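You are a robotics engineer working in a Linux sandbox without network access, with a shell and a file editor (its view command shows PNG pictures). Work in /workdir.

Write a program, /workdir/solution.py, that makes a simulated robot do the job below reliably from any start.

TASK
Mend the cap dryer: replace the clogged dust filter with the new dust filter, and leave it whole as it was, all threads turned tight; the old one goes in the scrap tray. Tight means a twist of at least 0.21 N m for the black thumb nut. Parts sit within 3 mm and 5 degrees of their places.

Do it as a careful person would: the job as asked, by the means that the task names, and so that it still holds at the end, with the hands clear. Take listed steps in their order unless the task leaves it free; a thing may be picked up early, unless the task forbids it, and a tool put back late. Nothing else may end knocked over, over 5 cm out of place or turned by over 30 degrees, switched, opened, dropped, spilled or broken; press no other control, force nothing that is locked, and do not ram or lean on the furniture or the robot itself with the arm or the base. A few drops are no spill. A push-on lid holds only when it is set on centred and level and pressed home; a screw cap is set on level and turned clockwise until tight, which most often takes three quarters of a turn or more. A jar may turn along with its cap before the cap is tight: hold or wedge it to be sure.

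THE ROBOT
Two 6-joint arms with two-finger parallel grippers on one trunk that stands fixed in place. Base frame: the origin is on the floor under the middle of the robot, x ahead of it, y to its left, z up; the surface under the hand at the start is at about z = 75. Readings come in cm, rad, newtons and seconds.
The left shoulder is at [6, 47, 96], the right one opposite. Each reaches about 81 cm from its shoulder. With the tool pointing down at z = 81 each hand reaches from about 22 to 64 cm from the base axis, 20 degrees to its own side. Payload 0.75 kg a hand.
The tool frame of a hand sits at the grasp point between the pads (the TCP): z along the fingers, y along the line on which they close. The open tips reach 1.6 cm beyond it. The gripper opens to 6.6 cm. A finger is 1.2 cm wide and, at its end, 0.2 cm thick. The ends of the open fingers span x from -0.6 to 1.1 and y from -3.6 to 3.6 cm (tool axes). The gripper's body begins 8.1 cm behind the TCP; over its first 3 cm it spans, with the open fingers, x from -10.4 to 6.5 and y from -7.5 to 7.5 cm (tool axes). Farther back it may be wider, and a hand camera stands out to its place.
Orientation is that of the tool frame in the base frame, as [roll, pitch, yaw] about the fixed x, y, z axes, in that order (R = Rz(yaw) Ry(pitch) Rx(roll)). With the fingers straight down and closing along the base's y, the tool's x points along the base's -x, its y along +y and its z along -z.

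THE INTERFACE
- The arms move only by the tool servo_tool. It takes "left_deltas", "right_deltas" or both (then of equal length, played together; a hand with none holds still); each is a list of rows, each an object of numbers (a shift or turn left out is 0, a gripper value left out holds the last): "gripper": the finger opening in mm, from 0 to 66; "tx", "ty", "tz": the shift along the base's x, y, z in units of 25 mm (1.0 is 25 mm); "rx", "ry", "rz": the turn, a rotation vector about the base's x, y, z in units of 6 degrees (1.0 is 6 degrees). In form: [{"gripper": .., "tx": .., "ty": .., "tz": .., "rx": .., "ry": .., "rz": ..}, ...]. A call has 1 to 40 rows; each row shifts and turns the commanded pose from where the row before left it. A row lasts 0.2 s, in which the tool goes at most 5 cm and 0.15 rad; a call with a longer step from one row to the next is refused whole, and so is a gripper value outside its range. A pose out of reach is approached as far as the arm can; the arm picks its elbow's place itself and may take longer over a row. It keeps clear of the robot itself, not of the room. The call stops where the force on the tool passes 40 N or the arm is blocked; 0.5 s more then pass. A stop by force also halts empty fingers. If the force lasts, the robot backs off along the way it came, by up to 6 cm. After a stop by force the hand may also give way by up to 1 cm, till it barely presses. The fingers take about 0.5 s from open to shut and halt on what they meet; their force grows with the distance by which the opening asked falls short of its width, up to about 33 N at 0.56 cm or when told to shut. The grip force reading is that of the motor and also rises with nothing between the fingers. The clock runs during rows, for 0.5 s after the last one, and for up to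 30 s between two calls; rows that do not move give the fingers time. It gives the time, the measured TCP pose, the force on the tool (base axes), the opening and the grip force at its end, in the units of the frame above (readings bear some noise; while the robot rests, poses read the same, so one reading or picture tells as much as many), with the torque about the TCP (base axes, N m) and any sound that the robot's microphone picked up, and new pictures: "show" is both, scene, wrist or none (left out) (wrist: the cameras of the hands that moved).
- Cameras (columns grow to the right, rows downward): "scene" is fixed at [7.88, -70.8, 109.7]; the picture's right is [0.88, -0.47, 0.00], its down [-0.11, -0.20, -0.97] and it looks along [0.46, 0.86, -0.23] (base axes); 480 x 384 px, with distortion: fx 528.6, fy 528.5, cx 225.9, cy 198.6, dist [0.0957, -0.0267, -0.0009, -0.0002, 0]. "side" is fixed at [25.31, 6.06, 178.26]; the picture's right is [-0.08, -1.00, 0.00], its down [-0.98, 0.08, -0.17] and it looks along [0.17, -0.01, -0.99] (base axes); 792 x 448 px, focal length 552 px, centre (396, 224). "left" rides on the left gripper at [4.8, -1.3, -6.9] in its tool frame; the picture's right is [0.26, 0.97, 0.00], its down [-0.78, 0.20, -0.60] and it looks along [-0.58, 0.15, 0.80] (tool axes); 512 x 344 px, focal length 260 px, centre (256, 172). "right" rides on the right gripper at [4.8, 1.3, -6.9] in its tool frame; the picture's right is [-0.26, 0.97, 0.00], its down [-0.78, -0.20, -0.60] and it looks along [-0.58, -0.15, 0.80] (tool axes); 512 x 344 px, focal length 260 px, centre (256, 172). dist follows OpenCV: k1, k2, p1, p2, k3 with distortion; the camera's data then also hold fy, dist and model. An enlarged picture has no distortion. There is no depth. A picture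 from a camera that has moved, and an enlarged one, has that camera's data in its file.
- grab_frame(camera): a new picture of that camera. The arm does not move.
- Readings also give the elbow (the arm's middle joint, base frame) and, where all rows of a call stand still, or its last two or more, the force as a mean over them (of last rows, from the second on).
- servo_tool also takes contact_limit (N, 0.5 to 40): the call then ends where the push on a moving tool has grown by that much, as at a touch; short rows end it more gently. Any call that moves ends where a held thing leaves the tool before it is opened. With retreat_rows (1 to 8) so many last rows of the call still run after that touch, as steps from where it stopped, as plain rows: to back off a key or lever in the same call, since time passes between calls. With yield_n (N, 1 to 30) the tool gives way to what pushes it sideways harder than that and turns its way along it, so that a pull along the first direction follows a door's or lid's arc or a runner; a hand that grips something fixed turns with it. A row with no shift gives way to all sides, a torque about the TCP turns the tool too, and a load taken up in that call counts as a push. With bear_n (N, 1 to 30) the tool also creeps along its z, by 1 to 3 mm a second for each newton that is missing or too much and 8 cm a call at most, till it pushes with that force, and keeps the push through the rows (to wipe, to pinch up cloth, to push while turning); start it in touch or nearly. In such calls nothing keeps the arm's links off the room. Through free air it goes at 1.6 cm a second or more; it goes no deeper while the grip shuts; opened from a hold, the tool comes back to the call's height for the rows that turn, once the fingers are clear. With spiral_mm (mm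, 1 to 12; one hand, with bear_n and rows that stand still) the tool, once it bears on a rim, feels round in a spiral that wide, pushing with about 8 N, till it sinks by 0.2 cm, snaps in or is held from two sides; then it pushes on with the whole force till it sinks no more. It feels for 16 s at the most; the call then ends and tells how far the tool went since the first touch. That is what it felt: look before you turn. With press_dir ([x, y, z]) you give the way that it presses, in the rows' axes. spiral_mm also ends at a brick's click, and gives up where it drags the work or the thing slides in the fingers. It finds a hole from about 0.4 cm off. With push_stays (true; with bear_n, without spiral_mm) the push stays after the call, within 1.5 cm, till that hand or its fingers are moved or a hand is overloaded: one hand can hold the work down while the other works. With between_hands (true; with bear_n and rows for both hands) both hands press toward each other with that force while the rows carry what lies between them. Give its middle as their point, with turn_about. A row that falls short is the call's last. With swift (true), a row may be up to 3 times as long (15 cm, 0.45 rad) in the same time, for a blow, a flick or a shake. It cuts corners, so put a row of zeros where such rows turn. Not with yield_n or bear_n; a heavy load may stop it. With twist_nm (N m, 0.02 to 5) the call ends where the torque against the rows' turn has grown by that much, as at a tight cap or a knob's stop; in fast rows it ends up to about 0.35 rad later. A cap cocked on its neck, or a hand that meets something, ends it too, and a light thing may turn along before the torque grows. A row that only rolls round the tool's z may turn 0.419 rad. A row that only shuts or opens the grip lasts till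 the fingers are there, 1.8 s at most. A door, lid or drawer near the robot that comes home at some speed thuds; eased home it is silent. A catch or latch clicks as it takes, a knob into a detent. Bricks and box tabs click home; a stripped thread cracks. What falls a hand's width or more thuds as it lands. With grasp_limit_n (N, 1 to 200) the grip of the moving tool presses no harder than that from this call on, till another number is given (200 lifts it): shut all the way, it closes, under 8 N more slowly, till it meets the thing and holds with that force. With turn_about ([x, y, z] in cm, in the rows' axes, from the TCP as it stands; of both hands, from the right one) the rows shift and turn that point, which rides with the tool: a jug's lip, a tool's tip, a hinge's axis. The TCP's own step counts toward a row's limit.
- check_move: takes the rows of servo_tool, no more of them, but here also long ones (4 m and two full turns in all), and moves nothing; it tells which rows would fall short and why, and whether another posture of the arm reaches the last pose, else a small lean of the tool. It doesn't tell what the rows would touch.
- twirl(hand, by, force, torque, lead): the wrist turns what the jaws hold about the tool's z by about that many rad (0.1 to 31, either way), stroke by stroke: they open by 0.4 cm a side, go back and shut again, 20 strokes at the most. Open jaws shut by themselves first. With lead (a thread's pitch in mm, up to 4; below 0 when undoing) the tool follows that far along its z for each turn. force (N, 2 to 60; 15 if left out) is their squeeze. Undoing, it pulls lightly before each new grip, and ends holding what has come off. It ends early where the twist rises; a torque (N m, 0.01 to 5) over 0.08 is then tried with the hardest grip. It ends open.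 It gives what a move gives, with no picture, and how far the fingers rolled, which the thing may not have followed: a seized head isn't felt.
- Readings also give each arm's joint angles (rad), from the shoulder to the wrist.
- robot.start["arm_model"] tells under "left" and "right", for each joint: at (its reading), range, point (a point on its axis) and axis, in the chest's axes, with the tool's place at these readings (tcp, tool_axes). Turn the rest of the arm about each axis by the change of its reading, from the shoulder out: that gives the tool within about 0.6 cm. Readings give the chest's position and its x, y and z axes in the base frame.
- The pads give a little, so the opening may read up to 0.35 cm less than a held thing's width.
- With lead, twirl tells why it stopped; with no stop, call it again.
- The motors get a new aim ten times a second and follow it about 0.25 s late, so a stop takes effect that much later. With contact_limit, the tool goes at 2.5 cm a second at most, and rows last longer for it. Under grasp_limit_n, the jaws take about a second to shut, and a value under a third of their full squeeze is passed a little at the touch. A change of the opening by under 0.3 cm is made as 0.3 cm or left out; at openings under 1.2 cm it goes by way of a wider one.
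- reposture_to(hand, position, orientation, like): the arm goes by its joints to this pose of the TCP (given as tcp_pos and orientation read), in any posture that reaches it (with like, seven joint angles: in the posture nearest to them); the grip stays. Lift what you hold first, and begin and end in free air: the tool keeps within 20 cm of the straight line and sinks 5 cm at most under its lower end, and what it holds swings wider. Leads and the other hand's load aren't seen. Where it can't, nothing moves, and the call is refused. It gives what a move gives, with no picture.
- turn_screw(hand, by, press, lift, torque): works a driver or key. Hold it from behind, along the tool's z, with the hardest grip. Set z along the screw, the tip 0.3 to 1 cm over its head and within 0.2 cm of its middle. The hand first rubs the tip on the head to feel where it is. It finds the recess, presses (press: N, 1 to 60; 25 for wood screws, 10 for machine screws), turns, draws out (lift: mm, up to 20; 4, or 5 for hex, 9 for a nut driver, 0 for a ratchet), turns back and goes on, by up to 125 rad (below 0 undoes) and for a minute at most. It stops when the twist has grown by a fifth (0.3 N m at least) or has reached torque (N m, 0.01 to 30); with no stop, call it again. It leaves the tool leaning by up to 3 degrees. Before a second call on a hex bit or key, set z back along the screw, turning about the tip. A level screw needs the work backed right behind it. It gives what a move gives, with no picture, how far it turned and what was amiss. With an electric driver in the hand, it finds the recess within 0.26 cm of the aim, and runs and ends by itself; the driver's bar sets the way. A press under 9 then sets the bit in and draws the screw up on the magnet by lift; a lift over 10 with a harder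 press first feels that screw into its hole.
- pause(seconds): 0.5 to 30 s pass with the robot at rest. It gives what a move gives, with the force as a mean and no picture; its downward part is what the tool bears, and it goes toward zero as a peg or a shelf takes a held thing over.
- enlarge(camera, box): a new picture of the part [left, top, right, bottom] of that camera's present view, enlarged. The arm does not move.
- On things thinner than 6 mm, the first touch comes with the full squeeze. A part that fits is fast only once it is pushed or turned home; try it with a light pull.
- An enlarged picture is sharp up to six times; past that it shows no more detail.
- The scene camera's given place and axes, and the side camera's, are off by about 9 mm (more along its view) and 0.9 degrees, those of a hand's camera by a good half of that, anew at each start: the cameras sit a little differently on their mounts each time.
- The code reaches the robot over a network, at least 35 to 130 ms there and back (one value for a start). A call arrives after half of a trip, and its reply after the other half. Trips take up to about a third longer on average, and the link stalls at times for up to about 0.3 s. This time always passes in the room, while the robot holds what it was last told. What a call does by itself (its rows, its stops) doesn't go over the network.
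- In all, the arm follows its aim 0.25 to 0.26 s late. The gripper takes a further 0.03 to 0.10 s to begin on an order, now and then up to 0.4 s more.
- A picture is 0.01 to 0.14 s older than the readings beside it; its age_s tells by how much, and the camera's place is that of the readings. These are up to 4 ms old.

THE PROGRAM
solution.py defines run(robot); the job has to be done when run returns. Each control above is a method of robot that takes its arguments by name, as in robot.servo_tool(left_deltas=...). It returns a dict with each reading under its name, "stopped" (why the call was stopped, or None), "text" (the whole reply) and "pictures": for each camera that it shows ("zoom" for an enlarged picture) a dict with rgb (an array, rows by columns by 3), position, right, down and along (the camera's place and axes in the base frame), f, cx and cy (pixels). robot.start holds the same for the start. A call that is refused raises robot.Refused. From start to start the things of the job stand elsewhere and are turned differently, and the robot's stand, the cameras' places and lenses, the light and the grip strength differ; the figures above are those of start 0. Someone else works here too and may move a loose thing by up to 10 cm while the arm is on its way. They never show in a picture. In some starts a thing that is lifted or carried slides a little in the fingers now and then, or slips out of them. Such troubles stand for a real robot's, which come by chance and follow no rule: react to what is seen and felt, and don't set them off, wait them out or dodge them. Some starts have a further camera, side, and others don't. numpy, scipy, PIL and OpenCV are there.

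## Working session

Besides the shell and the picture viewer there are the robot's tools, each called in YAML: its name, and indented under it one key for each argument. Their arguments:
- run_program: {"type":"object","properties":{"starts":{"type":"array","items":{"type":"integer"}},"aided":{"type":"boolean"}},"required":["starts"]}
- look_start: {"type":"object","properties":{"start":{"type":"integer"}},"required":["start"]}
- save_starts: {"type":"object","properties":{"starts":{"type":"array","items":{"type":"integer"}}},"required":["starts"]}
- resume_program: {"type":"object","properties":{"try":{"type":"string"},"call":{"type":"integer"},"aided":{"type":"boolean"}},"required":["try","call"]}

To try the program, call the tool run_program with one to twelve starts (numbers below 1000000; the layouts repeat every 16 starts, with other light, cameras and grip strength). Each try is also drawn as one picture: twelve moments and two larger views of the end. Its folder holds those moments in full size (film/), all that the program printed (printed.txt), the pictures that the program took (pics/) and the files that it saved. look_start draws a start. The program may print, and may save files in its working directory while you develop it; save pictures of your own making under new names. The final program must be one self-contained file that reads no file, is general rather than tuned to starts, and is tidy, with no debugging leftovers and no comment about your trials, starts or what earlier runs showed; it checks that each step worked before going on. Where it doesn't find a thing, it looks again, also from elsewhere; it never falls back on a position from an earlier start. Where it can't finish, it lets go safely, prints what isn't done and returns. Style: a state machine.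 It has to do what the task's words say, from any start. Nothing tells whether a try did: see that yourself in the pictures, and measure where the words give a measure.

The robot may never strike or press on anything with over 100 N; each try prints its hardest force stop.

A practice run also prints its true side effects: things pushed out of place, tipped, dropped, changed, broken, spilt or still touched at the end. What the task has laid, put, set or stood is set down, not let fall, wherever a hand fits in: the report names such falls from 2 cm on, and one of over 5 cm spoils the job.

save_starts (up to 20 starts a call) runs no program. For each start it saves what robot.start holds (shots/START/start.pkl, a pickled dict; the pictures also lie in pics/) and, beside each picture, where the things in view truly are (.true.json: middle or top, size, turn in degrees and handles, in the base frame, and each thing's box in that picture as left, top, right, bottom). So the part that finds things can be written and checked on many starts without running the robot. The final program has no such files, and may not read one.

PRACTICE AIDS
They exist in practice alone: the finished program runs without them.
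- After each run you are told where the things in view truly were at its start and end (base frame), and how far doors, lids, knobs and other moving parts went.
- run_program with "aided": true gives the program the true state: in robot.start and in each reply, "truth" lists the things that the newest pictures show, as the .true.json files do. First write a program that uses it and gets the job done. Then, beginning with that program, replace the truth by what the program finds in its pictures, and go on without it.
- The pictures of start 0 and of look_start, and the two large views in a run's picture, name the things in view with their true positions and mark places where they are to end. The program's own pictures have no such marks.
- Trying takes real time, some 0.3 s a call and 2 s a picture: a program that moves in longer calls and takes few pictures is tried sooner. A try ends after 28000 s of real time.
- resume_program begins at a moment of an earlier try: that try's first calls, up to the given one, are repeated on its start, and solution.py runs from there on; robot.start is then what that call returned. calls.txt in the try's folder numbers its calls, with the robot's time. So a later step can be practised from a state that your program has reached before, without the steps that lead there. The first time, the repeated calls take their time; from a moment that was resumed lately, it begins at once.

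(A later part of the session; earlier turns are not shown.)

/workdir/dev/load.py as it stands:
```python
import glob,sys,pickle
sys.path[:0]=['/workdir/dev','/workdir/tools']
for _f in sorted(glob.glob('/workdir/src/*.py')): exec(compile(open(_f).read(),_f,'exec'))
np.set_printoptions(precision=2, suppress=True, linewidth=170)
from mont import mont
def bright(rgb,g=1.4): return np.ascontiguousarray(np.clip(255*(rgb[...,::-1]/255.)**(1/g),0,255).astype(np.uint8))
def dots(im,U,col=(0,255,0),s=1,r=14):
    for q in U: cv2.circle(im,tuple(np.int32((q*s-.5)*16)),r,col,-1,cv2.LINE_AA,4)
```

```bash
cd /workdir; cat src/i_plan.py; cat dev/plan_test.py; cat /tmp/pt.sh
```

```text
# ---------------------------------------------------------------- planning

LEANS = np.radians(np.arange(-35, 36, 5))
LEAN_COSTS = 4 * LEANS ** 2 + 15 * np.maximum(LEANS - 0.15, 0) ** 2   # the camera sees badly from low down
STROKE_HEIGHT = 1.0   # of the pads above a nut's foot
NUT_GAPE = 3.8
CROWDED = 9.0         # the cost of having to make room
SWEEP = 0.8           # of one stroke; it turns the eight-sided nut on by one side


def skin_of(part):
    return np.vstack([solid.skin() for solid in part.hull])


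class Planner:
    """Chooses postures, grasps, places and routes by their cost; what can't be done costs infinitely much."""

    def __init__(self, bench, arms):
        self.bench, self.arms = bench, arms

    def arm_room(self, arm, q, **leaving_out):
        """The least distance of the gripper's body, wrist and forearm from anything, for each posture."""
        _, elbow, wrist, tool = arm.chain.frames(q)
        limbs = np.concatenate([apply(wrist, np.outer((0, 3, 6), UP)),
                                apply(elbow, np.outer((0, 7, 14, 20, 25), UP))], axis=-2)
        return np.minimum(self.bench.room_at(apply(tool, arm.body), **leaving_out).min(axis=-1),
                          self.bench.room_at(limbs, **leaving_out).min(axis=-1) - 4.0)

    def pose_cost(self, arm, tools, opening, **leaving_out):
        """The cost of standing at each of the tool poses."""
        q = arm.chain.solve(tools)
        cost = arm.chain.strain(q)
        open_to = np.isfinite(cost)
        if open_to.any():
            body = self.arm_room(arm, q[open_to], **leaving_out)
            fingers = self.bench.room_at(apply(tools[open_to], finger_points(opening)), **leaving_out).min(axis=-1)
            cost[open_to] += np.where((body > 0.45) & (fingers > 0.12), 2 * np.maximum(1.5 - body, 0) ** 2, np.inf)
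        return cost

    def place_cost(self, arm, part, poses, holds, site):
        """The cost of lifting the part from poses, or lowering it to them; holds are its poses in the tool frame."""
        tools = poses @ inv(holds)
        lift = self.bench.lift_from(part, poses.reshape(-1, 4, 4)[0], site)
        return np.maximum(*(self.pose_cost(arm, shift(z=z) @ tools, part.gape, but=part, tray=site is not Site.TRAY)
                            for z in (0.0, lift)))

    def blur(self, arm, part, tool, hold):
        """How badly a picture from this pose would show the held part's place over the dryer."""
        camera, held = arm.camera_at(tool, part.width), Placed(part.solids, tool @ hold)
        solids, others = self.bench.dryer_model(but=part)
        bars = [Placed(part.hull, held.T)] + [other for other in others if other.solids is not part.solids]
        prior = spread_of(0.4, 0.4, 0.2, 0.01, 0.01, 0.04)
        dryer = camera.expected_spread(Placed(solids, self.bench.dryer), prior, bars)
        own = camera.expected_spread(held, prior)
        return tuple(math.sqrt(s[0, 0] + s[1, 1] + (0 if part.round and s is own else STUD_X ** 2 * s[5, 5]))
                     for s in (dryer, own))

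    def with_sight(self, arm, part, cost, poses, holds):
        """The costs with that of the view added, for the cheapest of the ways to hold the part over its seat."""
        poses, holds = (np.broadcast_to(T, cost.shape + (4, 4)).reshape(-1, 4, 4) for T in (poses, holds))
        total, lift = np.full(cost.size, np.inf), shift(z=part.clear - part.seat[2, 3])
        for k in np.argsort(cost, axis=None)[:120]:
            if cost.flat[k] < total.min() + (0 if part.round else 3):
                dryer, own = self.blur(arm, part, lift @ poses[k] @ inv(holds[k]), holds[k])
                total[k] = cost.flat[k] + min(4 * dryer, 1.0) + 10 * own
        return total.reshape(cost.shape)

    def grasps(self, arm, part, site):
        """The ways for the arm to take the part to the site, as (cost, hold), the cheapest first."""
        holds = inv(shift(z=part.grip) @ pointing_down(HEADINGS[:, None], LEANS) @ shift(*-PADS))
        here = self.bench.pose_of(part)
        fits = Placed(part.hull, np.eye(4)).distance(apply(inv(holds), arm.body)).min(axis=-1) > 0.5
        cost = np.where(fits, LEAN_COSTS, np.inf) + self.place_cost(arm, part, here, holds, part.site)
        if site is not Site.BOARD:
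            there = self.place_cost(arm, part, self.goal(part, site), holds, site)
            cost = cost + np.minimum(there, there.min(axis=0) + (np.min(part.yaw_cost) if site is Site.DRYER else 0))
        if not part.round:
            cost = self.with_sight(arm, part, cost, self.goal(part, Site.DRYER), holds)
        cost, holds = cost.ravel(), holds.reshape(-1, 4, 4)
        return [(cost[k], holds[k]) for k in np.argsort(cost)[:12] if np.isfinite(cost[k])]

    def goal(self, part, site):
        return self.bench.dryer @ part.seat if site is Site.DRYER else self.bench.tray @ shift(z=TRAY_FLOOR)

    def places(self, part, site, taker):
        """The poses that the part may take at the site, with their costs."""
        if site is Site.BOARD:
            return self.free_spots(part, taker)
        turned = part.yaw_cost if site is Site.DRYER else 0.0
        return self.goal(part, site) @ spin("z", HEADINGS), np.where(HEADINGS == 0, 0.0, turned)

    def placing(self, arm, part, hold, site, poses, cost):
        """The cost and the pose of the best of these places for the held part."""
        rough = cost + arm.chain.strain(arm.chain.solve(poses @ inv(hold)))
        likely = np.argsort(rough)[:400]
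        poses, cost = poses[likely], cost[likely] + self.place_cost(arm, part, poses[likely], hold, site)
        if site is Site.DRYER:
            cost = self.with_sight(arm, part, cost, poses, hold)
        return cost.min(), poses[cost.argmin()]

    def reach_costs(self, arm, part, spots):
        """How awkward it is for the arm to take the part from each spot."""
        away, leans = arm.chain.shoulder - spots[:, :3, 3], LEANS[LEANS >= 0]
        tools = shift(z=part.grip + 3) @ spots[:, None] @ pointing_down(np.arctan2(away[:, 1:2], away[:, :1]), leans)
        return (arm.chain.strain(arm.chain.solve(tools @ shift(*-PADS))) + 4 * leans ** 2).min(axis=1)

    def spot_costs(self, part, spots, but):
        """For each spot and heading, how tight a place it is for the part."""
        bench, skin, middles = self.bench, skin_of(part), spots[:, :3, 3] + 0.4 * UP

        def room_at(points):
            return np.minimum.reduce([thing.distance(points) for thing in bench.obstacles(but)]
                                     + [bench.surroundings(points) + 0.5])

        radius, cost = part.hull[0].radius, np.full((len(spots), len(HEADINGS)), np.inf)
        margin = bench.margin_at(middles) - 0.55 * radius
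        free = (room_at(middles) > max(radius + 1.2, 4.0)) & (margin > 1.0)
        poses = spots[free, None] @ spin("z", HEADINGS[:1 if part.round else None])
        room = room_at(apply(poses, skin[skin[:, 2] == skin[:, 2].min()] * (1, 1, 0) + 0.4 * UP)).min(axis=-1)
        cost[free] = np.where(room > 1.2, 0.12 * np.maximum(4.0 - room, 0) ** 2, np.inf)
        extra = 0.1 * np.maximum(3.5 - margin, 0) ** 2 + 0.01 * np.linalg.norm(middles - bench.dryer[:3, 3], axis=-1)
        if part is bench.hood:   # it would be in the gripper's way
            for T in (bench.dryer, bench.tray, bench.pose_of(bench.fresh)):
                extra += 0.03 * np.maximum(16 - np.linalg.norm(spots[:, :2, 3] - T[:2, 3], axis=-1), 0) ** 2
        return cost + extra[:, None]

    def crowding(self, part, spots):
        """For each spot of the part, the least cost found for then parking the parts that are still to come off."""
        bench, waiting = self.bench, []
        for later in [bench.hood, bench.clogged, bench.guard, bench.charcoal, *bench.nuts]:
            if later is part or later.site is not Site.DRYER or bench.fresh.site is Site.DRYER:
                continue
            arms = self.takers(later, Site.DRYER)
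            reach = np.min([self.reach_costs(arm, later, spots) for arm in arms[:1] or self.arms], axis=0)
            if later is bench.clogged:   # it needs a spot only if it has to change hands
                scrappers = self.takers(later, Site.TRAY)
                if not scrappers or set(arms) & set(scrappers):
                    continue
                reach += self.reach_costs(scrappers[0], later, spots)
            waiting.append((later.bulk, reach + self.spot_costs(later, spots, part).min(axis=1)))
        apart = np.linalg.norm(spots[:, None, :2, 3] - spots[:, :2, 3], axis=-1)
        best, dice = np.full(len(spots), np.inf), np.random.default_rng(0)
        for _ in range(24):
            room, total = apart - part.bulk, np.zeros(len(spots))
            for bulk, cost in waiting:
                usable = np.flatnonzero(np.isfinite(cost))
                if len(usable):
                    offers = np.where(room[:, usable] > bulk, cost[usable], CROWDED)
                    pick = (offers + spots[usable, :2, 3] @ dice.normal(0, 0.06, 2)).argmin(axis=1)
                    total += offers[np.arange(len(spots)), pick]
                    room = np.minimum(room, apart[usable[pick]] - bulk)
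                else:
                    total += CROWDED
            best = np.minimum(best, total)
        return best

    def free_spots(self, part, taker):
        """Poses on the board where the part may wait till the taker fetches it, with their costs."""
        x, y = grid(span(-15, 15, 1.5), span(-30, 30, 1.5)).T
        spots = shift(*apply(self.bench.board, np.c_[x, y, 0 * x]).T[:2], BOARD_TOP)
        crowding = self.crowding(part, spots)
        if part is self.bench.cage and part.pose is None:   # where it is in the way, the other arm can move it on
            handed_on = np.max([self.reach_costs(arm, part, spots) for arm in self.arms], axis=0)
            crowding = np.minimum(crowding, handed_on + CROWDED)
        cost = self.spot_costs(part, spots, part) + (self.reach_costs(taker, part, spots) + crowding)[:, None]
        return (spots[:, None] @ spin("z", HEADINGS)).reshape(-1, 4, 4), cost.ravel()

    def transfer(self, part, site, busy):
        """The cost, arm, hold, site and taker of the part's next move; by way of the board if need be."""
        for target, taker in [(site, None)] + [(Site.BOARD, taker) for taker in self.takers(part, site)]:
            best = (np.inf,)
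            for arm in sorted(self.arms, key=lambda arm: arm is not busy):
                grasps = self.grasps(arm, part, target)
                places = self.places(part, target, taker or arm) if grasps else None
                for cost, hold in grasps:
                    cost += 0.5 * (arm is not busy)
                    if cost + places[1].min() + 0.5 < best[0]:
                        cost += self.placing(arm, part, hold, target, *places)[0]
                        best = (cost, arm, hold) if cost < best[0] else best
            if np.isfinite(best[0]):
                return (*best, target, taker or best[1])
        return np.inf, None, None, None, None

    def takers(self, part, site):
        """The arms that could put the part at the site, the handiest first."""
        if site is Site.BOARD:
            return []
        holds = inv(shift(z=part.grip) @ pointing_down(HEADINGS[:, None], LEANS) @ shift(*-PADS))
        tools = shift(z=np.array([0.0, self.bench.lift_from(part, self.goal(part, site), site)]))[:, None, None]
        tools = tools @ self.goal(part, site) @ inv(holds)
        costs = {arm: (arm.chain.strain(arm.chain.solve(tools)).max(axis=0) + LEAN_COSTS).min() for arm in self.arms}
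        return sorted((arm for arm in self.arms if np.isfinite(costs[arm])), key=costs.get)

    def strokes(self, nut, busy):
        """The arm for turning the nut, and its tool's pose in the nut's frame at mid-stroke."""
        rolls, leans = around(64), np.radians([0, 4, 8, 11, 14, 17, 20, 23])
        half = round(SWEEP / 2 / rolls[1])
        axes = shift(z=STROKE_HEIGHT) @ pointing_down(around(16)[:, None], leans)
        tools = axes[:, :, None] @ spin("z", rolls) @ shift(z=-PADS[2])
        down, best = shift(z=-nut.rise) @ self.bench.pose_of(nut) @ tools, (np.inf,)
        for arm in self.arms:
            cost = self.pose_cost(arm, down, NUT_GAPE, but=nut)
            cost = np.maximum(cost, arm.chain.strain(arm.chain.solve(shift(z=1.0) @ down)))
            cost += 30 * tools[..., 2, 1] ** 2 + 25 * leans[:, None] ** 2 + 0.5 * (arm is not busy)
            above = np.maximum(*(self.pose_cost(arm, shift(z=z) @ down[:, :, ::2], NUT_GAPE, but=nut)
                                 for z in (1.5, 3.0))).repeat(2, axis=-1)
            total = np.max([np.roll(cost, k, axis=-1) for k in range(-half, half + 1)], axis=0) + 0.3 * above
            if total.min() < best[0]:
                best = (total.min(), arm, tools.reshape(-1, 4, 4)[total.argmin()])
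        if not np.isfinite(best[0]):
            raise Trouble("no arm can turn the %s" % nut.name)
        return best[1:]

    def peek(self, arm, part, hold, seat):
        """A pose near the seat from which the dryer shows well beside the held part."""
        over = shift(z=part.clear - part.seat[2, 3]) @ seat @ inv(hold)
        moves = [(0.0, 0.0, 0.0)] + [(r * math.cos(a), r * math.sin(a), z) for a in around(8)
                                     for r, z in ((3.5, 1.0), (7.0, 1.0), (11.0, 1.0))]
        tools = shift(*np.transpose(moves)) @ over
        cost = self.pose_cost(arm, tools, part.width) + 0.04 * np.linalg.norm(moves, axis=1)
        cost[1:][self.bench.room_at(apply(tools[1:] @ hold, skin_of(part))).min(axis=-1) < 1.4] = np.inf
        for k in np.flatnonzero(np.isfinite(cost)):
            cost[k] += 10 * self.blur(arm, part, tools[k], hold)[0]
        return tools[cost.argmin()]

    def viewpoint(self, arm, point, height, used=()):
        """A pose from which the camera looks down on the point from that height, unlike the poses used so far."""
        tools = pointing_down(HEADINGS[:, None], LEANS).reshape(-1, 4, 4)
        rays = tools[:, :3, :3] @ arm.camera_at(np.eye(4), WIDE_OPEN).rays((256, 135))
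        eyes = point + rays * (height / np.minimum(rays[:, 2:], -0.2))
        tools[:, :3, 3] = eyes - tools[:, :3, :3] @ arm.mount[:3, 3]
        cost = self.pose_cost(arm, tools, WIDE_OPEN) + 8 * (1 + unit(rays)[:, 2])
        cost += 0.15 * np.abs(arm.chain.solve(tools) - arm.posture)[:, 5]
        cost[self.bench.room_at(apply(tools, PADS)) < 4.0] = np.inf
        for T in used:
            cost += 2 * np.exp(-wrap(yaw_of(tools) - yaw_of(T)) ** 2)
        if not np.isfinite(cost.min()):
            raise Trouble("the %s hand can't get a view" % arm.name)
        return tools[cost.argmin()]

    def raised(self, arm, T, z):
        """Poses within reach with the pads at that height: one that leans further than T, one drawn inwards."""
        chain, T = arm.chain, shift(z=z - apply(T, PADS)[2]) @ T
        inward = unit((chain.shoulder - T[:3, 3]) * (1, 1, 0))
        steps, turn = np.arange(25)[:, None], np.cross(UP, inward)
        leaning = np.array([nudged(T, np.r_[0, 0, 0, 0.03 * k * turn]) for k in steps])
        drawn = shift(*(0.7 * steps * inward).T) @ T
        return [poses[(chain.strain(chain.solve(poses)) + 0.1 * steps[:, 0]).argmin()] for poses in (leaning, drawn)]

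    def above(self, arm, T, rise, opening):
        """The tool so far above T, or as near to that as the arm can stand."""
        tools = np.array([shift(z=rise) @ T] + self.raised(arm, T, apply(T, PADS)[2] + rise))
        return tools[(self.pose_cost(arm, tools, opening) + (0.0, 0.7, 1.5)).argmin()]

    def route(self, arm, goal, opening, part=None, hold=None):
        """Tool poses that lead to the goal well clear of everything, no higher than need be."""
        points = finger_points(opening)
        if part:
            points = np.vstack([points, apply(hold, skin_of(part))])
        start = arm.T
        low, high = sorted(apply(T, PADS)[2] for T in (start, goal))
        ways = [[goal]]
        for z in [low, high] + list(np.arange(high + 2, max(high + 5, BOARD_TOP + 36), 2.0)):
            for A, B in zip(self.raised(arm, start, max(z, apply(start, PADS)[2])),
                            self.raised(arm, goal, max(z, apply(goal, PADS)[2]))):
                ways.append([T for T, end in ((A, start), (B, goal)) if norm(twist_between(T, end)) > 0.3] + [goal])
        best = (np.inf,)
        for way in ways:
            q = arm.chain.solve(np.array([start] + way))
            tools = np.concatenate([arm.chain.path(a, b, 1.0) for a, b in zip(q, q[1:])])
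            q = arm.chain.solve(tools)
            room = np.minimum(self.arm_room(arm, q), self.bench.room_at(apply(tools, points)).min(axis=-1))
            strain = np.minimum(arm.chain.strain(q), 30)
            length = np.linalg.norm(np.diff(tools[:, :3, 3], axis=0), axis=1).sum()
            cost = 0.04 * length + 0.2 * len(way) + 0.3 * (np.maximum(2.5 - room, 0) ** 2).sum() + 0.02 * strain.sum()
            if room.min() > min(0.5, room[0] - 0.2, room[-1] - 0.2) and cost < best[0]:
                best = (cost, way)
        if not np.isfinite(best[0]):
            raise Trouble("the %s hand finds no clear way" % arm.name)
        return best[1]
exec(open('/workdir/dev/load.py').read())
import json,time,types
def truth(n):
    seen={}
    for f in glob.glob(f'/workdir/shots/{n}/pics/*.true.json'):
        for t in json.load(open(f))['things']: seen[t['name']]=t
    return seen
def setup(n):
    start=pickle.load(open(f'/workdir/shots/{n}/start.pkl','rb')); robot=types.SimpleNamespace(start=start)
    arms=[Arm(robot,'left'),Arm(robot,'right')]; B=Belief(arms); bench=Bench(B); t=truth(n)
    def P(name,dy=0): return upright(*t[name]['centre'][:2],BOARD_TOP,np.radians(t[name]['yaw']+dy))
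    B.dryer=P('dryer base'); bench.board=P('cap dryer board',90); bench.tray=P('scrap tray'); bench.fresh.pose=P('dust filter'); bench.fresh.site=Site.BOARD
    return arms,bench,Planner(bench,arms)
def lean(T): return np.degrees(np.arccos(-T[2,2]))
def jump(arm,T): arm.q=arm.chain.solve(T)
def draw(bench,name):
    im=np.full((500,800,3),255,np.uint8)
    def px(p): return np.int32(np.c_[400-8*p[:,1],650-8*p[:,0]])
    for sol,T in [([Box(*BOARD_HALF,-.8,0)],bench.board),(TRAY,bench.tray),([BASE],bench.dryer)]+[(p.hull,bench.pose_of(p)) for p in bench.standing()]:
        for s in sol:
            for u in px(apply(T,s.skin())): cv2.circle(im,tuple(map(int,u)),1,(0,0,0),-1)
    cv2.putText(im,name,(10,30),0,1,(0,0,255),2); cv2.imwrite(f'/workdir/v/plan_{name}.png',im)
def test(n,verbose=True):
    arms,b,pl=setup(n); busy=None; out=[]
    for a in arms: jump(a,shift(28,42*a.side,110)@pointing_down(np.pi,0))
    steps=[(b.cage,Site.BOARD),(b.nuts[0],Site.BOARD),(b.nuts[1],Site.BOARD),(b.hood,Site.BOARD),(b.guard,Site.BOARD),(b.charcoal,Site.BOARD),(b.clogged,Site.TRAY)]+[(p,Site.DRYER) for p in (b.fresh,b.charcoal,b.guard,b.hood,*b.nuts,b.cage)]
    def strokes(part):
        arm,T=pl.strokes(part,busy); sweep=.8; T=b.pose_of(part)@T; q=arm.chain.solve(T)
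        w=pl.route(arm,pl.above(arm,T,3,3.8),3.8); jump(arm,pl.above(arm,T,3,3.8))
        print('   strokes',arm.name,'lean %.0f side %.0f sweep %.2f strain %.2f room %.2f way %d'%(lean(T),np.degrees(np.arcsin(T[2,1])),sweep,arm.chain.strain(q),pl.arm_room(arm,q),len(w)),q); return arm
    shifted=[]
    while steps:
        part,site=steps[0]
        if isinstance(part,Nut) and site is Site.BOARD and part.threaded: busy=strokes(part); part.comes_off(); part.threaded=False
        while True:
            t0=time.time()
            way=pl.transfer(part,site,busy)
            if not np.isfinite(way[0]) or (way[0]>CROWDED and b.cage.site is Site.BOARD and part is not b.cage and not shifted):
                way=None
                w=[p for p in b.standing(part) if p.site is Site.BOARD and p not in shifted]
                if not w: raise Trouble('no way '+part.name)
                p=max(w,key=lambda p:p.bulk); p.site=Site.ASTRAY; shifted.append(p); steps.insert(0,(p,Site.BOARD)); print('  MAKE ROOM for',part.name); break
            c0,arm,hold,target,taker=way; busy=arm
            T=b.pose_of(part)@inv(hold); rise=part.clear-part.seat[2,3] if part.site is Site.DRYER else 2.5
            w0=pl.route(arm,pl.above(arm,T,part.top-part.grip+4.5,part.gape),part.gape); jump(arm,shift(z=rise)@T); s0=arm.chain.strain(arm.q); r0=pl.arm_room(arm,arm.chain.solve(T),but=part)
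            part.site=Site.HAND
            c,P=pl.placing(arm,part,hold,target,*pl.places(part,target,taker)); G=P@inv(hold); extra=''
            if target is Site.DRYER:
                pk=pl.peek(arm,part,hold,P); over=shift(z=part.clear-part.seat[2,3])@G
                extra='peek %s blur %s over %s'%((pk-over)[:3,3],np.array(pl.blur(arm,part,pk,hold)),np.array(pl.blur(arm,part,over,hold)))
            else: pk=over=shift(z=4 if target is Site.TRAY else 2.5)@G
            w1=pl.route(arm,pk,part.width,part,hold); jump(arm,over)
            print(' %-19s %-5s -> %-5s lean %2.0f strain %.1f %.1f room %.1f %.1f cost %.1f at %s ways %d %d top %.0f %.1fs %s'%(part.name,arm.name,target.name,lean(T),s0,arm.chain.strain(arm.q),r0,pl.arm_room(arm,arm.chain.solve(G)),c,P[:2,3].round(0),len(w0),len(w1),max((W@hold)[2,3] for W in w1)-BOARD_TOP,time.time()-t0,extra))
            part.site=target; part.pose=P
            if target is site: steps.pop(0); break
        if way is None: continue
        if isinstance(part,Nut) and site is Site.DRYER: busy=strokes(part); part.wound=True; part.seen_at(6.0)
        if part is b.clogged: draw(b,str(n))
if __name__=='__main__':
    for n in map(int,sys.argv[1:]):
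        print('LAYOUT',n)
        try: test(n)
        except Trouble as e: print('  !!!!',e)
cd /workdir; for n in "$@"; do python3 dev/plan_test.py $n > v/plan_$n.txt 2>&1; done
```

```bash
cd /workdir; cat src/h_parts.py src/g_belief.py src/f_arm.py; cat dev/harness.py
```

```text
# ---------------------------------------------------------------- the dryer's parts, and what stands round them

HEADINGS = around(24)
HALF_ROUND = around(36)[:18]   # the base and the hood look the same turned half round

PLATFORM = (17.3, 83.7)   # x and z of the front edge of the robot's own stand
BOARD_TOP = 75.8
BOARD_HALF = np.array([17.5, 32.0])
TRAY = [Box(6.25, 6.25, 0.0, 2.5)]
TRAY_FLOOR = 0.4

STUD_X = 8.2
BASE_TOP = 5.5
BASE = Box(10.5, 5.75, 0.25, BASE_TOP, 0.7)
POST = Cylinder(0.37, 5.5, 11.5, drawn="")
STUDS = {x: Cylinder(0.3, 5.5, 7.0, x, "st") for x in (-STUD_X, STUD_X)}


class Site(enum.Enum):
    DRYER, BOARD, TRAY, HAND, ASTRAY = range(5)


class Part:
    """A part that is gripped across an upright round handle, width wide, at the height grip above its foot.

    Coming down to its seat, its foot is free of the dryer down to clear and meets a pin or a hole at entry.
    On the board it takes up about the radius bulk.
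    yaw_cost is that of seating it turned to another of the HEADINGS than it came with.
    """

    round, yaw_cost = True, 0.5
    turns = (0.0,)   # at which to look for it when it may have been moved
    leeway = 0.3     # how far beside its seat it may seem to sit
    threaded = False

    def __init__(self, name, seat_x, seat_z):
        self.name, self.seat = name, shift(seat_x, 0.0, seat_z)
        self.site, self.pose = Site.DRYER, None

    @property
    def gape(self):
        return self.width + 1.6


class Disc(Part):
    width, entry, clear, bulk = 2.08, 11.5, 13.0, 4.5

    def __init__(self, name, seat_z, thickness, inner):
        super().__init__(name, 0.0, seat_z)
        self.grip, self.top = thickness + 0.85, thickness + 1.3
        self.hull = [Cylinder(3.585, 0.0, thickness), Cylinder(1.1, thickness, self.top, drawn="ts")]
        self.solids = self.hull + [Ring(inner, thickness), Ring(0.44, self.top)]


class Hood(Part):
    round, yaw_cost, turns = False, math.inf, wrap(HALF_ROUND, math.pi)
    width, grip, top, entry, clear, bulk = 3.45, 11.2, 13.5, 7.2, 13.0, 7.0
    hull = [Cylinder(4.17, 0.0, 7.0), Cylinder(1.8, 7.0, 12.7, drawn="sb"), Cylinder(1.55, 12.7, 13.5, drawn="t"),
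            Box(9.68, 1.5, 0.0, 0.5, top_only=True)]
    solids = hull + [Ring(1.38, 13.5), Ring(0.37, 0.5, STUD_X), Ring(0.37, 0.5, -STUD_X)]


class Cage(Part):
    yaw_cost, turns, leeway = np.tile((1.5, math.inf), 12), np.radians([0, -7.5, 7.5, 15]), 0.17
    width, grip, top, entry, clear, bulk = 2.01, 6.8, 7.8, 15.2, 20.3, 8.5
    hull = [Cylinder(7.7, 0.0, 2.5), Cylinder(6.3, 2.5, 4.6), Cylinder(4.2, 4.6, 5.95), Cylinder(1.04, 5.95, 7.75)]
    solids = [Ring(7.68, 0.6), Ring(7.23, 0.6), Cylinder(2.18, 5.5, 5.97, drawn="t"), hull[-1],
              Ribs(12, zip((7.4, 7.22, 6.67, 5.8, 4.64, 3.25, 1.69), (0.55, 1.74, 2.87, 3.88, 4.73, 5.38, 5.78)), 0.26)]


class Nut(Part):
    yaw_cost = 0.0
    width, grip, top, entry, clear, bulk = 2.5, 1.0, 1.4, 7.2, 9.5, 2.5
    hull = [Cylinder(1.37, 0.35, 1.4)]
    solids = hull + [Ring(0.33, 1.4)]
    tight_z, pitch, thread_turns = 6.0, 0.1, 6.2

    def __init__(self, name, seat_x):
        super().__init__(name, seat_x, self.tight_z)
        self.threaded = self.tight = True
        self.turns_out, self.height_error, self.wound = 0.0, 0.0, False

    @property
    def rise(self):
        """How far it stands above its tight place."""
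        return self.seat[2, 3] - self.tight_z

    def seen_at(self, z):
        """Take in a measured height. Till the nut is wound, that only tells the error of the view."""
        if not self.wound:
            self.height_error = z - self.seat[2, 3]
        self.seat = shift(self.seat[0, 3], 0.0, self.tight_z + np.clip(z - self.height_error - self.tight_z, 0.0, 0.7))

    def comes_off(self):
        self.turns_out = self.thread_turns
        self.seat = shift(self.seat[0, 3], 0.0, self.tight_z + self.pitch * self.thread_turns)


class Bench:
    """Where everything is."""

    def __init__(self, belief):
        self.belief, self.board, self.tray = belief, None, None
        self.cage, self.hood = Cage("dome cage", 0.0, 13.4), Hood("air hood", 0.0, 5.5)
        self.nuts = [Nut("first thumb nut", -STUD_X), Nut("second thumb nut", STUD_X)]
        self.guard, self.charcoal = Disc("filter guard", 10.0, 0.4, 3.25), Disc("charcoal filter", 8.0, 0.7, 3.36)
        self.clogged, self.fresh = Disc("clogged dust filter", 5.5, 1.2, 3.36), Disc("new dust filter", 5.5, 1.2, 3.36)
        self.fresh.site = None
        self.parts = [self.cage, *self.nuts, self.hood, self.guard, self.charcoal, self.clogged, self.fresh]

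    @property
    def dryer(self):
        return self.belief.dryer

    def pose_of(self, part):
        return self.dryer @ part.seat if part.site is Site.DRYER else part.pose

    def site_at(self, T):
        """Where a loose part at the pose T is."""
        if T[2, 3] > BOARD_TOP + 4:
            return Site.ASTRAY
        return Site.TRAY if np.abs(apply(inv(self.tray), T[:3, 3])[:2]).max() < 3.2 else Site.BOARD

    def lift_from(self, part, T, site):
        """How far the part has to rise from the pose T to be free."""
        if site is Site.DRYER or (site is Site.ASTRAY and T[2, 3] > BOARD_TOP + 4):
            return max(2.5, self.dryer[2, 3] + part.clear - T[2, 3])
        return 5.0 if site is Site.TRAY else 2.5

    def standing(self, but=None):
        return [part for part in self.parts if part.site not in (None, Site.HAND) and part is not but]

    def screens(self, but=None):
        """What may hide a thing from a camera."""
        return [Placed([BASE], self.dryer)] + [Placed(p.solids, self.pose_of(p)) for p in self.standing(but)]

    def dryer_model(self, but=None):
        """The solids by which the dryer is known in a picture, and the things that only hide it."""
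        outer = [p for p in (self.cage, self.hood, *self.nuts) if p.site is Site.DRYER and p is not but]
        studs = [STUDS[nut.seat[0, 3]] for nut in self.nuts if nut.site is not Site.DRYER]
        return ([BASE, *studs] + [Placed(p.solids, p.seat) for p in outer],
                [Placed(p.solids, self.pose_of(p)) for p in self.standing() if p not in outer])

    def obstacles(self, but=None, tray=True):
        things = [Placed([BASE, POST, *STUDS.values()], self.dryer)]
        things += [Placed(part.hull, self.pose_of(part)) for part in self.standing(but)]
        return things + ([Placed(TRAY, self.tray)] if tray else [])

    def surroundings(self, points):
        """The distance from each point to the robot's platform, and to where boxes or a leaflet may stand."""
        x, y, z = np.moveaxis(apply(inv(self.board), points), -1, 0)
        return np.minimum.reduce([corner_distance(points[..., 0] - PLATFORM[0], points[..., 2] - PLATFORM[1]),
                                  corner_distance(BOARD_HALF[1] + 2.0 - np.abs(y), z - 10.6),
                                  corner_distance(BOARD_HALF[0] + 3.5 + 0.25 * z - x, z - 26.0)])

    def room_at(self, points, but=None, tray=True):
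        """The distance from each point to the nearest thing."""
        if self.board is None:
            return points[..., 2] - (BOARD_TOP + 23.0)
        return np.minimum.reduce([points[..., 2] - BOARD_TOP, self.surroundings(points)]
                                 + [thing.distance(points) for thing in self.obstacles(but, tray)])

    def margin_at(self, points):
        """How far each point lies within the board's edge."""
        return (BOARD_HALF - np.abs(apply(inv(self.board), points)[..., :2])).min(axis=-1)
# ---------------------------------------------------------------- what is believed of the dryer's place and the arms' offsets

DRIFT = np.array([0.003, 0.004, 0.006, 0.007, 0.007, 0.012])   # of the joint offsets, over a long move


class Belief:
    """A Kalman filter over both arms' joint offsets and the dryer's x, y, z and yaw."""

    def __init__(self, arms):
        self.arms, self.dryer = arms, None
        self.home = None   # where the dryer stood before the work on it, or where someone else has put it
        self.P = spread_of(*[0.02, 0.025, 0.04, 0.04, 0.04, 0.04] * 2, 3.0, 3.0, 0.2, 0.2)
        for arm in arms:   # the offsets turn the hand by degrees, but move its tips by millimetres only
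            tool = shift(38, 10 * arm.side, 95) @ pointing_down(math.pi, 0.0)
            block, J = self.block(arm), arm.chain.jacobian(arm.chain.solve(tool))[:3]
            self.P[block, block] = inv(inv(self.P[block, block]) + J.T @ J / 0.4 ** 2)

    def block(self, arm):
        k = 6 * self.arms.index(arm)
        return slice(k, k + 6)

    def loosen(self, distance, turn):
        self.P[12:, 12:] += spread_of(distance, distance, 0, turn)

    def slopes(self, arm, point):
        """How a thing at point seems to shift and turn as the arm's offsets change."""
        block = self.block(arm)
        self.P[block, block] += spread_of(*DRIFT * min(norm(arm.travel), 1.0))
        arm.travel = np.zeros(6)
        carry = np.eye(6)
        carry[:3, 3:] = -skew(point - arm.T[:3, 3])
        H = np.zeros((6, 16))
        H[:, block] = -carry @ arm.jacobian
        return H

    def spread_at(self, arm, point):
        """How far off a thing at point may seem to this arm."""
        H = self.slopes(arm, point)
        return H @ self.P @ H.T

    def prediction(self, arm):
        H = self.slopes(arm, self.dryer[:3, 3])
        H[[0, 1, 2, 5], [12, 13, 14, 15]] = 1
        return H, H @ self.P @ H.T + spread_of(0.02, 0.02, 0.02, 0.001, 0.001, 0.001)

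    def sight(self, arm, view, solids, others=(), radius=0.0, turns=(0.0,)):
        """Look for the dryer up to radius from where it is expected, and take in what the view shows."""
        S = self.prediction(arm)[1]
        fit = locate(view, solids, self.dryer, S, others)[0]
        if radius:
            loose = S + spread_of(0.5, 0.5, 0.05, 0.005, 0.005, 0.04)
            other = locate(view, solids, self.dryer, loose, others, radius, turns)[0]
            if other.holds(0.45, 40) and other.merit > 1.15 * fit.merit + 3:
                fit, jump = other, twist_between(self.dryer, other.T)
                if jump @ np.linalg.solve(S, jump) > 16:
                    self.loosen(norm(jump[:2]), jump[5])
                    self.home = fit.T if norm(jump[:2]) > 2.0 else self.home
        return self.take_in(arm, view, solids, others, fit.T)

    def take_in(self, arm, view, solids, others, start):
        """Fit the dryer from start and update the belief. Gives whether the view agreed."""
        H, S = self.prediction(arm)
        fit = fit_edges(view, solids, start, self.dryer, S, others, (3, 2))
        if not fit.holds(0.42, 18):
            return False
        change = self.P @ H.T @ np.linalg.solve(S, twist_between(self.dryer, fit.T))
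        gain = fit.information @ inv(S @ fit.information + np.eye(6))
        self.P -= self.P @ H.T @ gain @ H @ self.P
        self.P = (self.P + self.P.T) / 2
        for each in self.arms:
            each.offsets = each.offsets + change[self.block(each)]
        self.dryer = nudged(self.dryer, np.r_[change[12:15], 0, 0, change[15]])
        arm.place_view(view)
        return True
# ---------------------------------------------------------------- one arm

FRICTION_BAND = np.array([0.002, 0.013, 0.003, 0.002, 0.002, 0.002])   # how far each joint trails its command
WIDE_OPEN = 6.6
LIGHT_GRIP, FIRM_GRIP = 8.0, 40.0


def row_of(twist, opening):
    steps = np.r_[twist[:3] / 2.5, np.degrees(twist[3:]) / 6]
    row = dict(zip(("tx", "ty", "tz", "rx", "ry", "rz"), map(float, steps)))
    if opening is not None:
        row["gripper"] = float(np.clip(10 * opening, 0, 66))
    return row


class Arm:
    """Moves the tool to true poses: the readings are corrected by the estimated joint offsets."""

    def __init__(self, robot, name):
        self.robot, self.name, self.side = robot, name, 1 if name == "left" else -1
        self.chain = Chain(robot.start["arm_model"][name], np.array(robot.start["chest position"], float))
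        self.lens, self.mount, self.calibrated = robot.start["pictures"][name], nominal_mount(self.side), False
        self.body = body_points(self.side)
        self.offsets, self.slack, self.travel = np.zeros((3, 6))
        self.q = np.array(robot.start[name + "_joint angles"], float)[MOVING]
        self.take_readings(robot.start)

    def take_readings(self, reply):
        def read(name):
            return np.array(reply[self.name + "_" + name], float)

        self.reading = pose(read("tcp_pos"), Rotation.from_euler("xyz", read("orientation")).as_matrix())
        q = read("joint angles")[MOVING]
        self.jacobian = self.chain.jacobian(q)
        q += np.clip(self.joint_step(twist_between(self.chain.forward(q), self.reading)), -0.005, 0.005)
        self.travel = self.travel + np.abs(q - self.q)
        self.q, self.opening = q, float(read("gripper_width"))
        self.force, self.twist = read("contact_force"), -float(read("moment") @ self.reading[:3, 2])

    def joint_step(self, twist):
        return np.linalg.lstsq(self.jacobian, twist, rcond=1e-4)[0]

    @property
    def posture(self):
        return self.q + self.offsets

    @property
    def T(self):
        return self.chain.forward(self.posture)

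    def miss(self, T):
        return twist_between(self.T, T)

    def play(self, twists, opening=None, **options):
        """Run rows, keeping track of how far each joint's command lies beyond it. Gives why they stopped."""
        openings = opening if isinstance(opening, list) else [opening] * len(twists)
        for k in range(0, len(twists), 40):
            part, before, command = twists[k:k + 40], self.q, self.reading
            rows = [row_of(twist, gap) for twist, gap in zip(part, openings[k:])]
            reply = self.robot.servo_tool(**{self.name + "_deltas": rows}, **options)
            self.take_readings(reply)
            if reply["stopped"]:
                self.slack = np.zeros(6)
                return reply["stopped"]
            for twist in part:
                command = nudged(command, twist)
            moved = self.q - before
            slack = self.slack + self.joint_step(twist_between(self.reading, command))
            self.slack = np.where(np.abs(moved) > 0.03, np.sign(moved) * FRICTION_BAND,
                                  np.clip(slack, -FRICTION_BAND, FRICTION_BAND))
        return None

    def move(self, T, step=3.0, opening=None, urge=1.0, **options):
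        """One move to the true pose T in rows of at most step, allowing for the joints' friction."""
        goal = self.chain.solve(T)
        if norm(twist_between(self.chain.forward(goal), T)[:3]) > 0.1:
            raise Trouble("a pose is out of the %s arm's reach" % self.name)
        change = goal - self.posture
        lead = urge * np.clip(change / 0.003, -1, 1) * FRICTION_BAND
        poses = self.chain.path(self.posture, goal, step)
        first = twist_between(poses[0], self.chain.forward(self.q + self.slack))
        last = twist_between(poses[-1], self.chain.forward(self.q + change + lead))
        poses = [nudged(P, first + (last - first) * k / (len(poses) - 1)) for k, P in enumerate(poses)]
        return self.play([twist_between(P, Q) for P, Q in zip(poses, poses[1:])], opening, **options)

    def go(self, T, step=3.0, opening=None, **options):
        stopped = self.move(T, step, opening, **options)
        if stopped:
            raise Trouble(stopped)

    def descend(self, T):
        """Go down slowly in short legs. The soft joints keep a push low, and a leg that falls short tells of it."""
        start, way = self.T, self.miss(T)
        legs = max(1, math.ceil(norm(way[:3]) / 2.6))
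        for k in range(1, legs + 1):
            leg = nudged(start, way * k / legs)
            self.go(leg, 0.5)
            if self.miss(leg)[2] < -1.2:
                raise Trouble("something is under the %s hand" % self.name)

    def align(self, T, within, tries=6):
        for _ in range(tries):
            miss = self.miss(T)
            if norm(miss[:2]) < within and abs(miss[2]) < 0.12 and norm(miss[3:]) < 0.015:
                break
            self.go(T, 0.5)

    def pull(self, T, tries):
        """Rise to T, a little harder with each try. Gives whether the tool came along."""
        for _ in range(tries):
            self.go(T, 0.5)
            if self.miss(T)[2] < 0.45:
                return True
        return False

    def press_down(self, force, **options):
        """Sink until the tool bears on something."""
        for _ in range(1 if options else 12):
            height = self.T[2, 3]
            self.play([STILL] * 8, bear_n=force, press_dir=[0, 0, -1], **options)
            self.slack = np.zeros(6)
            if height - self.T[2, 3] < 0.12:
                break

    def grip(self, opening, force=FIRM_GRIP):
        return self.play([STILL], opening, grasp_limit_n=force)

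    def roll(self, angle):
        return np.r_[0, 0, 0, angle * self.reading[:3, 2]]

    def strokes(self, count, sweep, gape, force, **options):
        """Take the strain off the joints; then shut, roll by sweep, open and roll back, count times."""
        k = math.ceil(abs(sweep) / 0.4)
        out, back = [STILL] + [self.roll(sweep / k)] * k + [STILL], [STILL] + [self.roll(-sweep / k)] * k + [STILL]
        openings, ease = [0.0] * len(out) + [gape] * len(back), -self.jacobian @ self.slack
        return self.play([ease] + (out + back) * count, [gape] + openings * count, grasp_limit_n=force, **options)

    def picture(self):
        self.play([STILL])
        return self.robot.grab_frame(camera=self.name)["pictures"][self.name]

    def camera_at(self, T, opening):
        return Camera(self.lens, T @ self.mount, [finger_screen(T, opening)])

    def look(self):
        view = View(self.picture(), None)
        self.place_view(view)
        return view

    def place_view(self, view):
        view.T, view.screens = self.T @ self.mount, [finger_screen(self.T, self.opening)]

    def calibrate(self):
        """Find how the camera sits, from the fingers at two openings."""
        shots = []
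        for opening in (3.0, WIDE_OPEN):
            self.grip(opening)
            shots.append((self.picture(), self.opening))
        fit = fit_mount(shots, nominal_mount(self.side))
        self.mount, self.calibrated = fit.T, fit.holds(0.6)
# ======================= development harness =======================
import sys, pickle, time, io, os, traceback
np.set_printoptions(precision=2, suppress=True, linewidth=200)
RESUME = None; STOP = None; PATCH = None; HOOK = None
_G = globals()
class _P(pickle.Pickler):
    def persistent_id(s, o):
        if isinstance(o, _Rec): return 'robot'
        if isinstance(o, enum.Enum): return ('enum', type(o).__name__, o.name)
        if isinstance(o, type) and _G.get(o.__name__) is o: return ('class', o.__name__)
class _U(pickle.Unpickler):
    def persistent_load(s, k): return s.robot if k == 'robot' else _G[k[1]][k[2]] if k[0] == 'enum' else _G[k[1]]
def dump(o, path):
    with open(path, 'wb') as f: _P(f).dump(o)
def load(path, robot=None):
    u = _U(open(path, 'rb')); u.robot = robot; return u.load()
class _Rec:
    def __init__(s, robot):
        s.r, s.start, s.Refused, s.n, s.t, s.truth, s.calls = robot, robot.start, robot.Refused, 0, 0.0, {}, open('rows.txt', 'w', buffering=1); s.take(robot.start)
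    def take(s, r):
        seen = {}
        for t in r.get('truth', []): seen.setdefault(t['name'], []).append(t)
        s.truth.update(seen); s.t = r.get('t', s.t); s.last = r
    def __getattr__(s, name):
        def f(**kw):
            r = getattr(s.r, name)(**kw); s.n += 1; s.take(r)
            for side in ('left', 'right'):
                if side + '_deltas' in kw:
                    rows = kw[side + '_deltas']; tot = np.sum([[x[k] for k in ('tx', 'ty', 'tz', 'rx', 'ry', 'rz')] for x in rows], axis=0) * ([2.5] * 3 + [6] * 3)
                    print(s.n, '%.1f' % s.t, side[0], len(rows), tot, rows[-1].get('gripper', ''), {k: v for k, v in kw.items() if 'deltas' not in k} or '', '|', r[side + '_tcp_pos'], 'F', r[side + '_contact_force'], 'M', r[side + '_moment'], 'w', r[side + '_gripper_width'], 'q', r[side + '_joint angles'], r['stopped'] or '', file=s.calls)
            extra = [l for l in r['text'].split('\n') if 'sound' in l.lower()]
            if r['stopped'] or extra: print('    ! call', s.n, r['stopped'], extra)
            if 'bear_n' in kw: print('    bear', kw['bear_n'], kw.get('spiral_mm'), r['text'].split('\n')[0][:260])
            return r
        return f
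def fmt(e): return '%s %s' % (np.round(e[:3], 2), np.round(np.degrees(e[3:]), 1))
def bright(rgb, g=1.4): return np.ascontiguousarray(np.clip(255 * (rgb[..., ::-1] / 255.) ** (1 / g), 0, 255).astype(np.uint8))
def overlay(view, things, text=''):
    s = 1.5; im = cv2.resize(bright(view.rgb, 1.5), None, fx=s, fy=s, interpolation=cv2.INTER_CUBIC)
    for k, t in enumerate(things):
        rows = view.outline(t, things[:k] + things[k + 1:])
        for q in view.project(rows[::2, :3])[0]: cv2.circle(im, tuple(np.int32((q * s - .5) * 16)), 14, [(0, 255, 0), (0, 0, 255), (255, 0, 255), (0, 255, 255)][k % 4], -1, cv2.LINE_AA, 4)
    cv2.putText(im, text, (5, 505), 0, .7, (0, 255, 255), 2); return im
def scene_things(job):
    b = job.bench; things = []
    if b.dryer is not None: things.append(Placed([BASE], b.dryer))
    if job.steps and job.part.site is Site.HAND: things.append(Placed(job.part.solids, job.arm.T @ job.hold))
    if b.dryer is not None: things += [Placed(p.solids, b.pose_of(p)) for p in b.standing()]
    if b.tray is not None: things.append(Placed(TRAY, b.tray))
    return things
def _instrument(job, rec):
    pend = []
    def flush():
        while pend:
            n, v, tag = pend.pop()
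            cv2.imwrite('o%04d.jpg' % n, overlay(v, scene_things(job), '%d %s' % (n, tag)), [1, 85])
    look, play = Arm.look, Arm.play
    def look2(a):
        v = look(a); pend.append((rec.n, v, job.state.name)); dump((v, job), 'v%04d.pkl' % rec.n) if KEEP_VIEWS else None; return v
    def play2(a, *args, **kw): flush(); return play(a, *args, **kw)
    Arm.look, Arm.play = look2, play2
    loc, take, last = locate, Belief.take_in, {}
    fe = fit_edges
    def fe2(*a, **k): last['fit'] = f = fe(*a, **k); return f
    def loc2(views, solids, guess, *a, **k):
        t = time.process_time(); fits = loc(views, solids, guess, *a, **k); f = fits[0]
        if sys._getframe(1).f_code.co_name != 'sight' and not (QUIET and f.share > 0.6):
            print('    %d %s %.2f/%d' % (rec.n, sys._getframe(1).f_code.co_name, f.share, f.count), fmt(twist_between(guess, f.T)), 'at', f.T[:3, 3], 'tilt %.1f' % np.degrees(tilt_of(f.T)), '%.1fs' % (time.process_time() - t))
        return fits
    def take2(b, arm, *a):
        D, T = b.dryer, arm.T; ok = take(b, arm, *a); f = last['fit']
        if not (QUIET and f.share > 0.6): print('    %d sight %s %.2f/%d' % (rec.n, 'ok' if ok else 'FAILED', f.share, f.count), 'tool rel', fmt(twist_between(inv(D) @ T, inv(b.dryer) @ arm.T)), 'dryer', b.dryer[:3, 3], '%.1f' % np.degrees(yaw_of(b.dryer)), 'off', np.degrees(arm.offsets).round(1))
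        return ok
    _G['fit_edges'], _G['locate'], Belief.take_in = fe2, loc2, take2
    fm = fit_mount
    def fm2(shots, nominal):
        f = fm(shots, nominal); print('    mount %.2f' % f.share, fmt(twist_between(nominal, f.T))); return f
    _G['fit_mount'] = fm2
    pd = Arm.press_down
    def pd2(a, *args, **kw):
        T, t = a.T, rec.t; pd(a, *args, **kw); H = a.T @ job.hold
        print('    pressed', fmt(twist_between(T, a.T)), 'part in dryer', (inv(job.bench.dryer) @ H)[:3, 3], 'F', a.force, '%.1fs' % (rec.t - t))
    Arm.press_down = pd2
    wr = Job.wrench
    def wr2(j, *a):
        r = wr(j, *a); print('    wrench', a, np.array(r)); return r
    Job.wrench = wr2
    wi = Job.wind
    def wi2(j, *a, **k):
        r = wi(j, *a, **k); nut = j.part; mid = j.stroke_pose(); ax = np.array([unit(mid[:3, 0] * (1, 1, 0)), unit(mid[:3, 1] * (1, 1, 0)), UP])
        tr = min(rec.truth.get('black thumb nut', [dict(centre=[0, 0, 0], yaw=0)]), key=lambda x: norm(np.array(x['centre']) - j.bench.pose_of(nut)[:3, 3]))
        print('    wind', np.array(a), 'out %.2f rise %.2f' % (nut.turns_out, nut.rise), 'nut-axis', last.get('found'), last.get('set'), 'true', tr['centre'], tr['yaw'], r or ''); return r
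    Job.wind = wi2
    def rel(j):
        mid = j.stroke_pose(); ax = np.array([unit(mid[:3, 0] * (1, 1, 0)), unit(mid[:3, 1] * (1, 1, 0)), UP])
        return ax @ (j.bench.pose_of(j.part)[:3, 3] + STROKE_HEIGHT * UP - apply(j.arm.T, (0, 0, PADS[2])))
    sn, cn = Job.see_nut, Job.centre_on_nut
    def sn2(j):
        QUIET.append(1)
        try: sn(j)
        except Trouble: print('    see_nut failed', last['fit'].share); raise
        finally: QUIET.pop()
        last['found'] = rel(j)
    def cn2(j, *a): cn(j, *a); last['set'] = rel(j)
    Job.see_nut, Job.centre_on_nut = sn2, cn2
    st = Planner.strokes
    def st2(p, *a):
        r = st(p, *a); print('    strokes', r[0].name, 'lean %.0f' % np.degrees(np.arccos(-r[1][2, 2]))); return r
    Planner.strokes = st2
    def wrapped(state):
        f = getattr(Job, state.name.lower())
        def g(j):
            if sys._getframe(1).f_code.co_name != 'run': return f(j)
            flush(); dump(j, 's%04d.pkl' % rec.n) if not os.path.exists('s%04d.pkl' % rec.n) else None
            info = ''
            if state is State.APPROACH: info = '%s -> %s lean %.0f' % (j.arm.name, j.site.name, np.degrees(np.arccos(-j.hold[2, 2])))
            if state is State.RECOVER or state is State.GIVE_UP: info = '!!!!!! ' + j.last_trouble
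            if state is State.CHOOSE and j.steps:
                nm = j.part.name.replace('new ', '').replace('first', 'black').replace('second', 'black')
                info = [(t['centre'], t['yaw'], t['tilt']) for k in (nm, 'dryer base') for t in rec.truth.get(k, [])] or ''
            print('%d t=%.0f real=%.0f %s %s' % (rec.n, rec.t, time.time() - rec.t0, state.name, j.part.name if j.steps else ''), info)
            if HOOK: HOOK(j, rec)
            if STOP and STOP(j): return State.END
            return f(j)
        setattr(Job, state.name.lower(), g)
    for state in State:
        if state is not State.END: wrapped(state)
    return flush
KEEP_VIEWS = True; QUIET = []
def run(robot):
    out = sys.stdout; sys.stdout = open('log.txt', 'w', buffering=1); rec = _Rec(robot); rec.t0 = time.time()
    try:
        if RESUME:
            job = load(RESUME, rec); rec.n = int(RESUME[-8:-4])
            for a in job.arms: a.take_readings(robot.start) if a.name + '_tcp_pos' in robot.start else None
        else: job = Job(rec)
        flush = _instrument(job, rec)
        if PATCH: PATCH(job, rec)
        job.run(); flush()
    except Exception: traceback.print_exc(file=sys.stdout)
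    sys.stdout = out
    lines = open('log.txt').read().split('\n')
    print('\n'.join([l[:200] for l in lines if '!!!' in l or 'wrench' in l][:30] + [l[:300] for l in lines[-3:]]))
```

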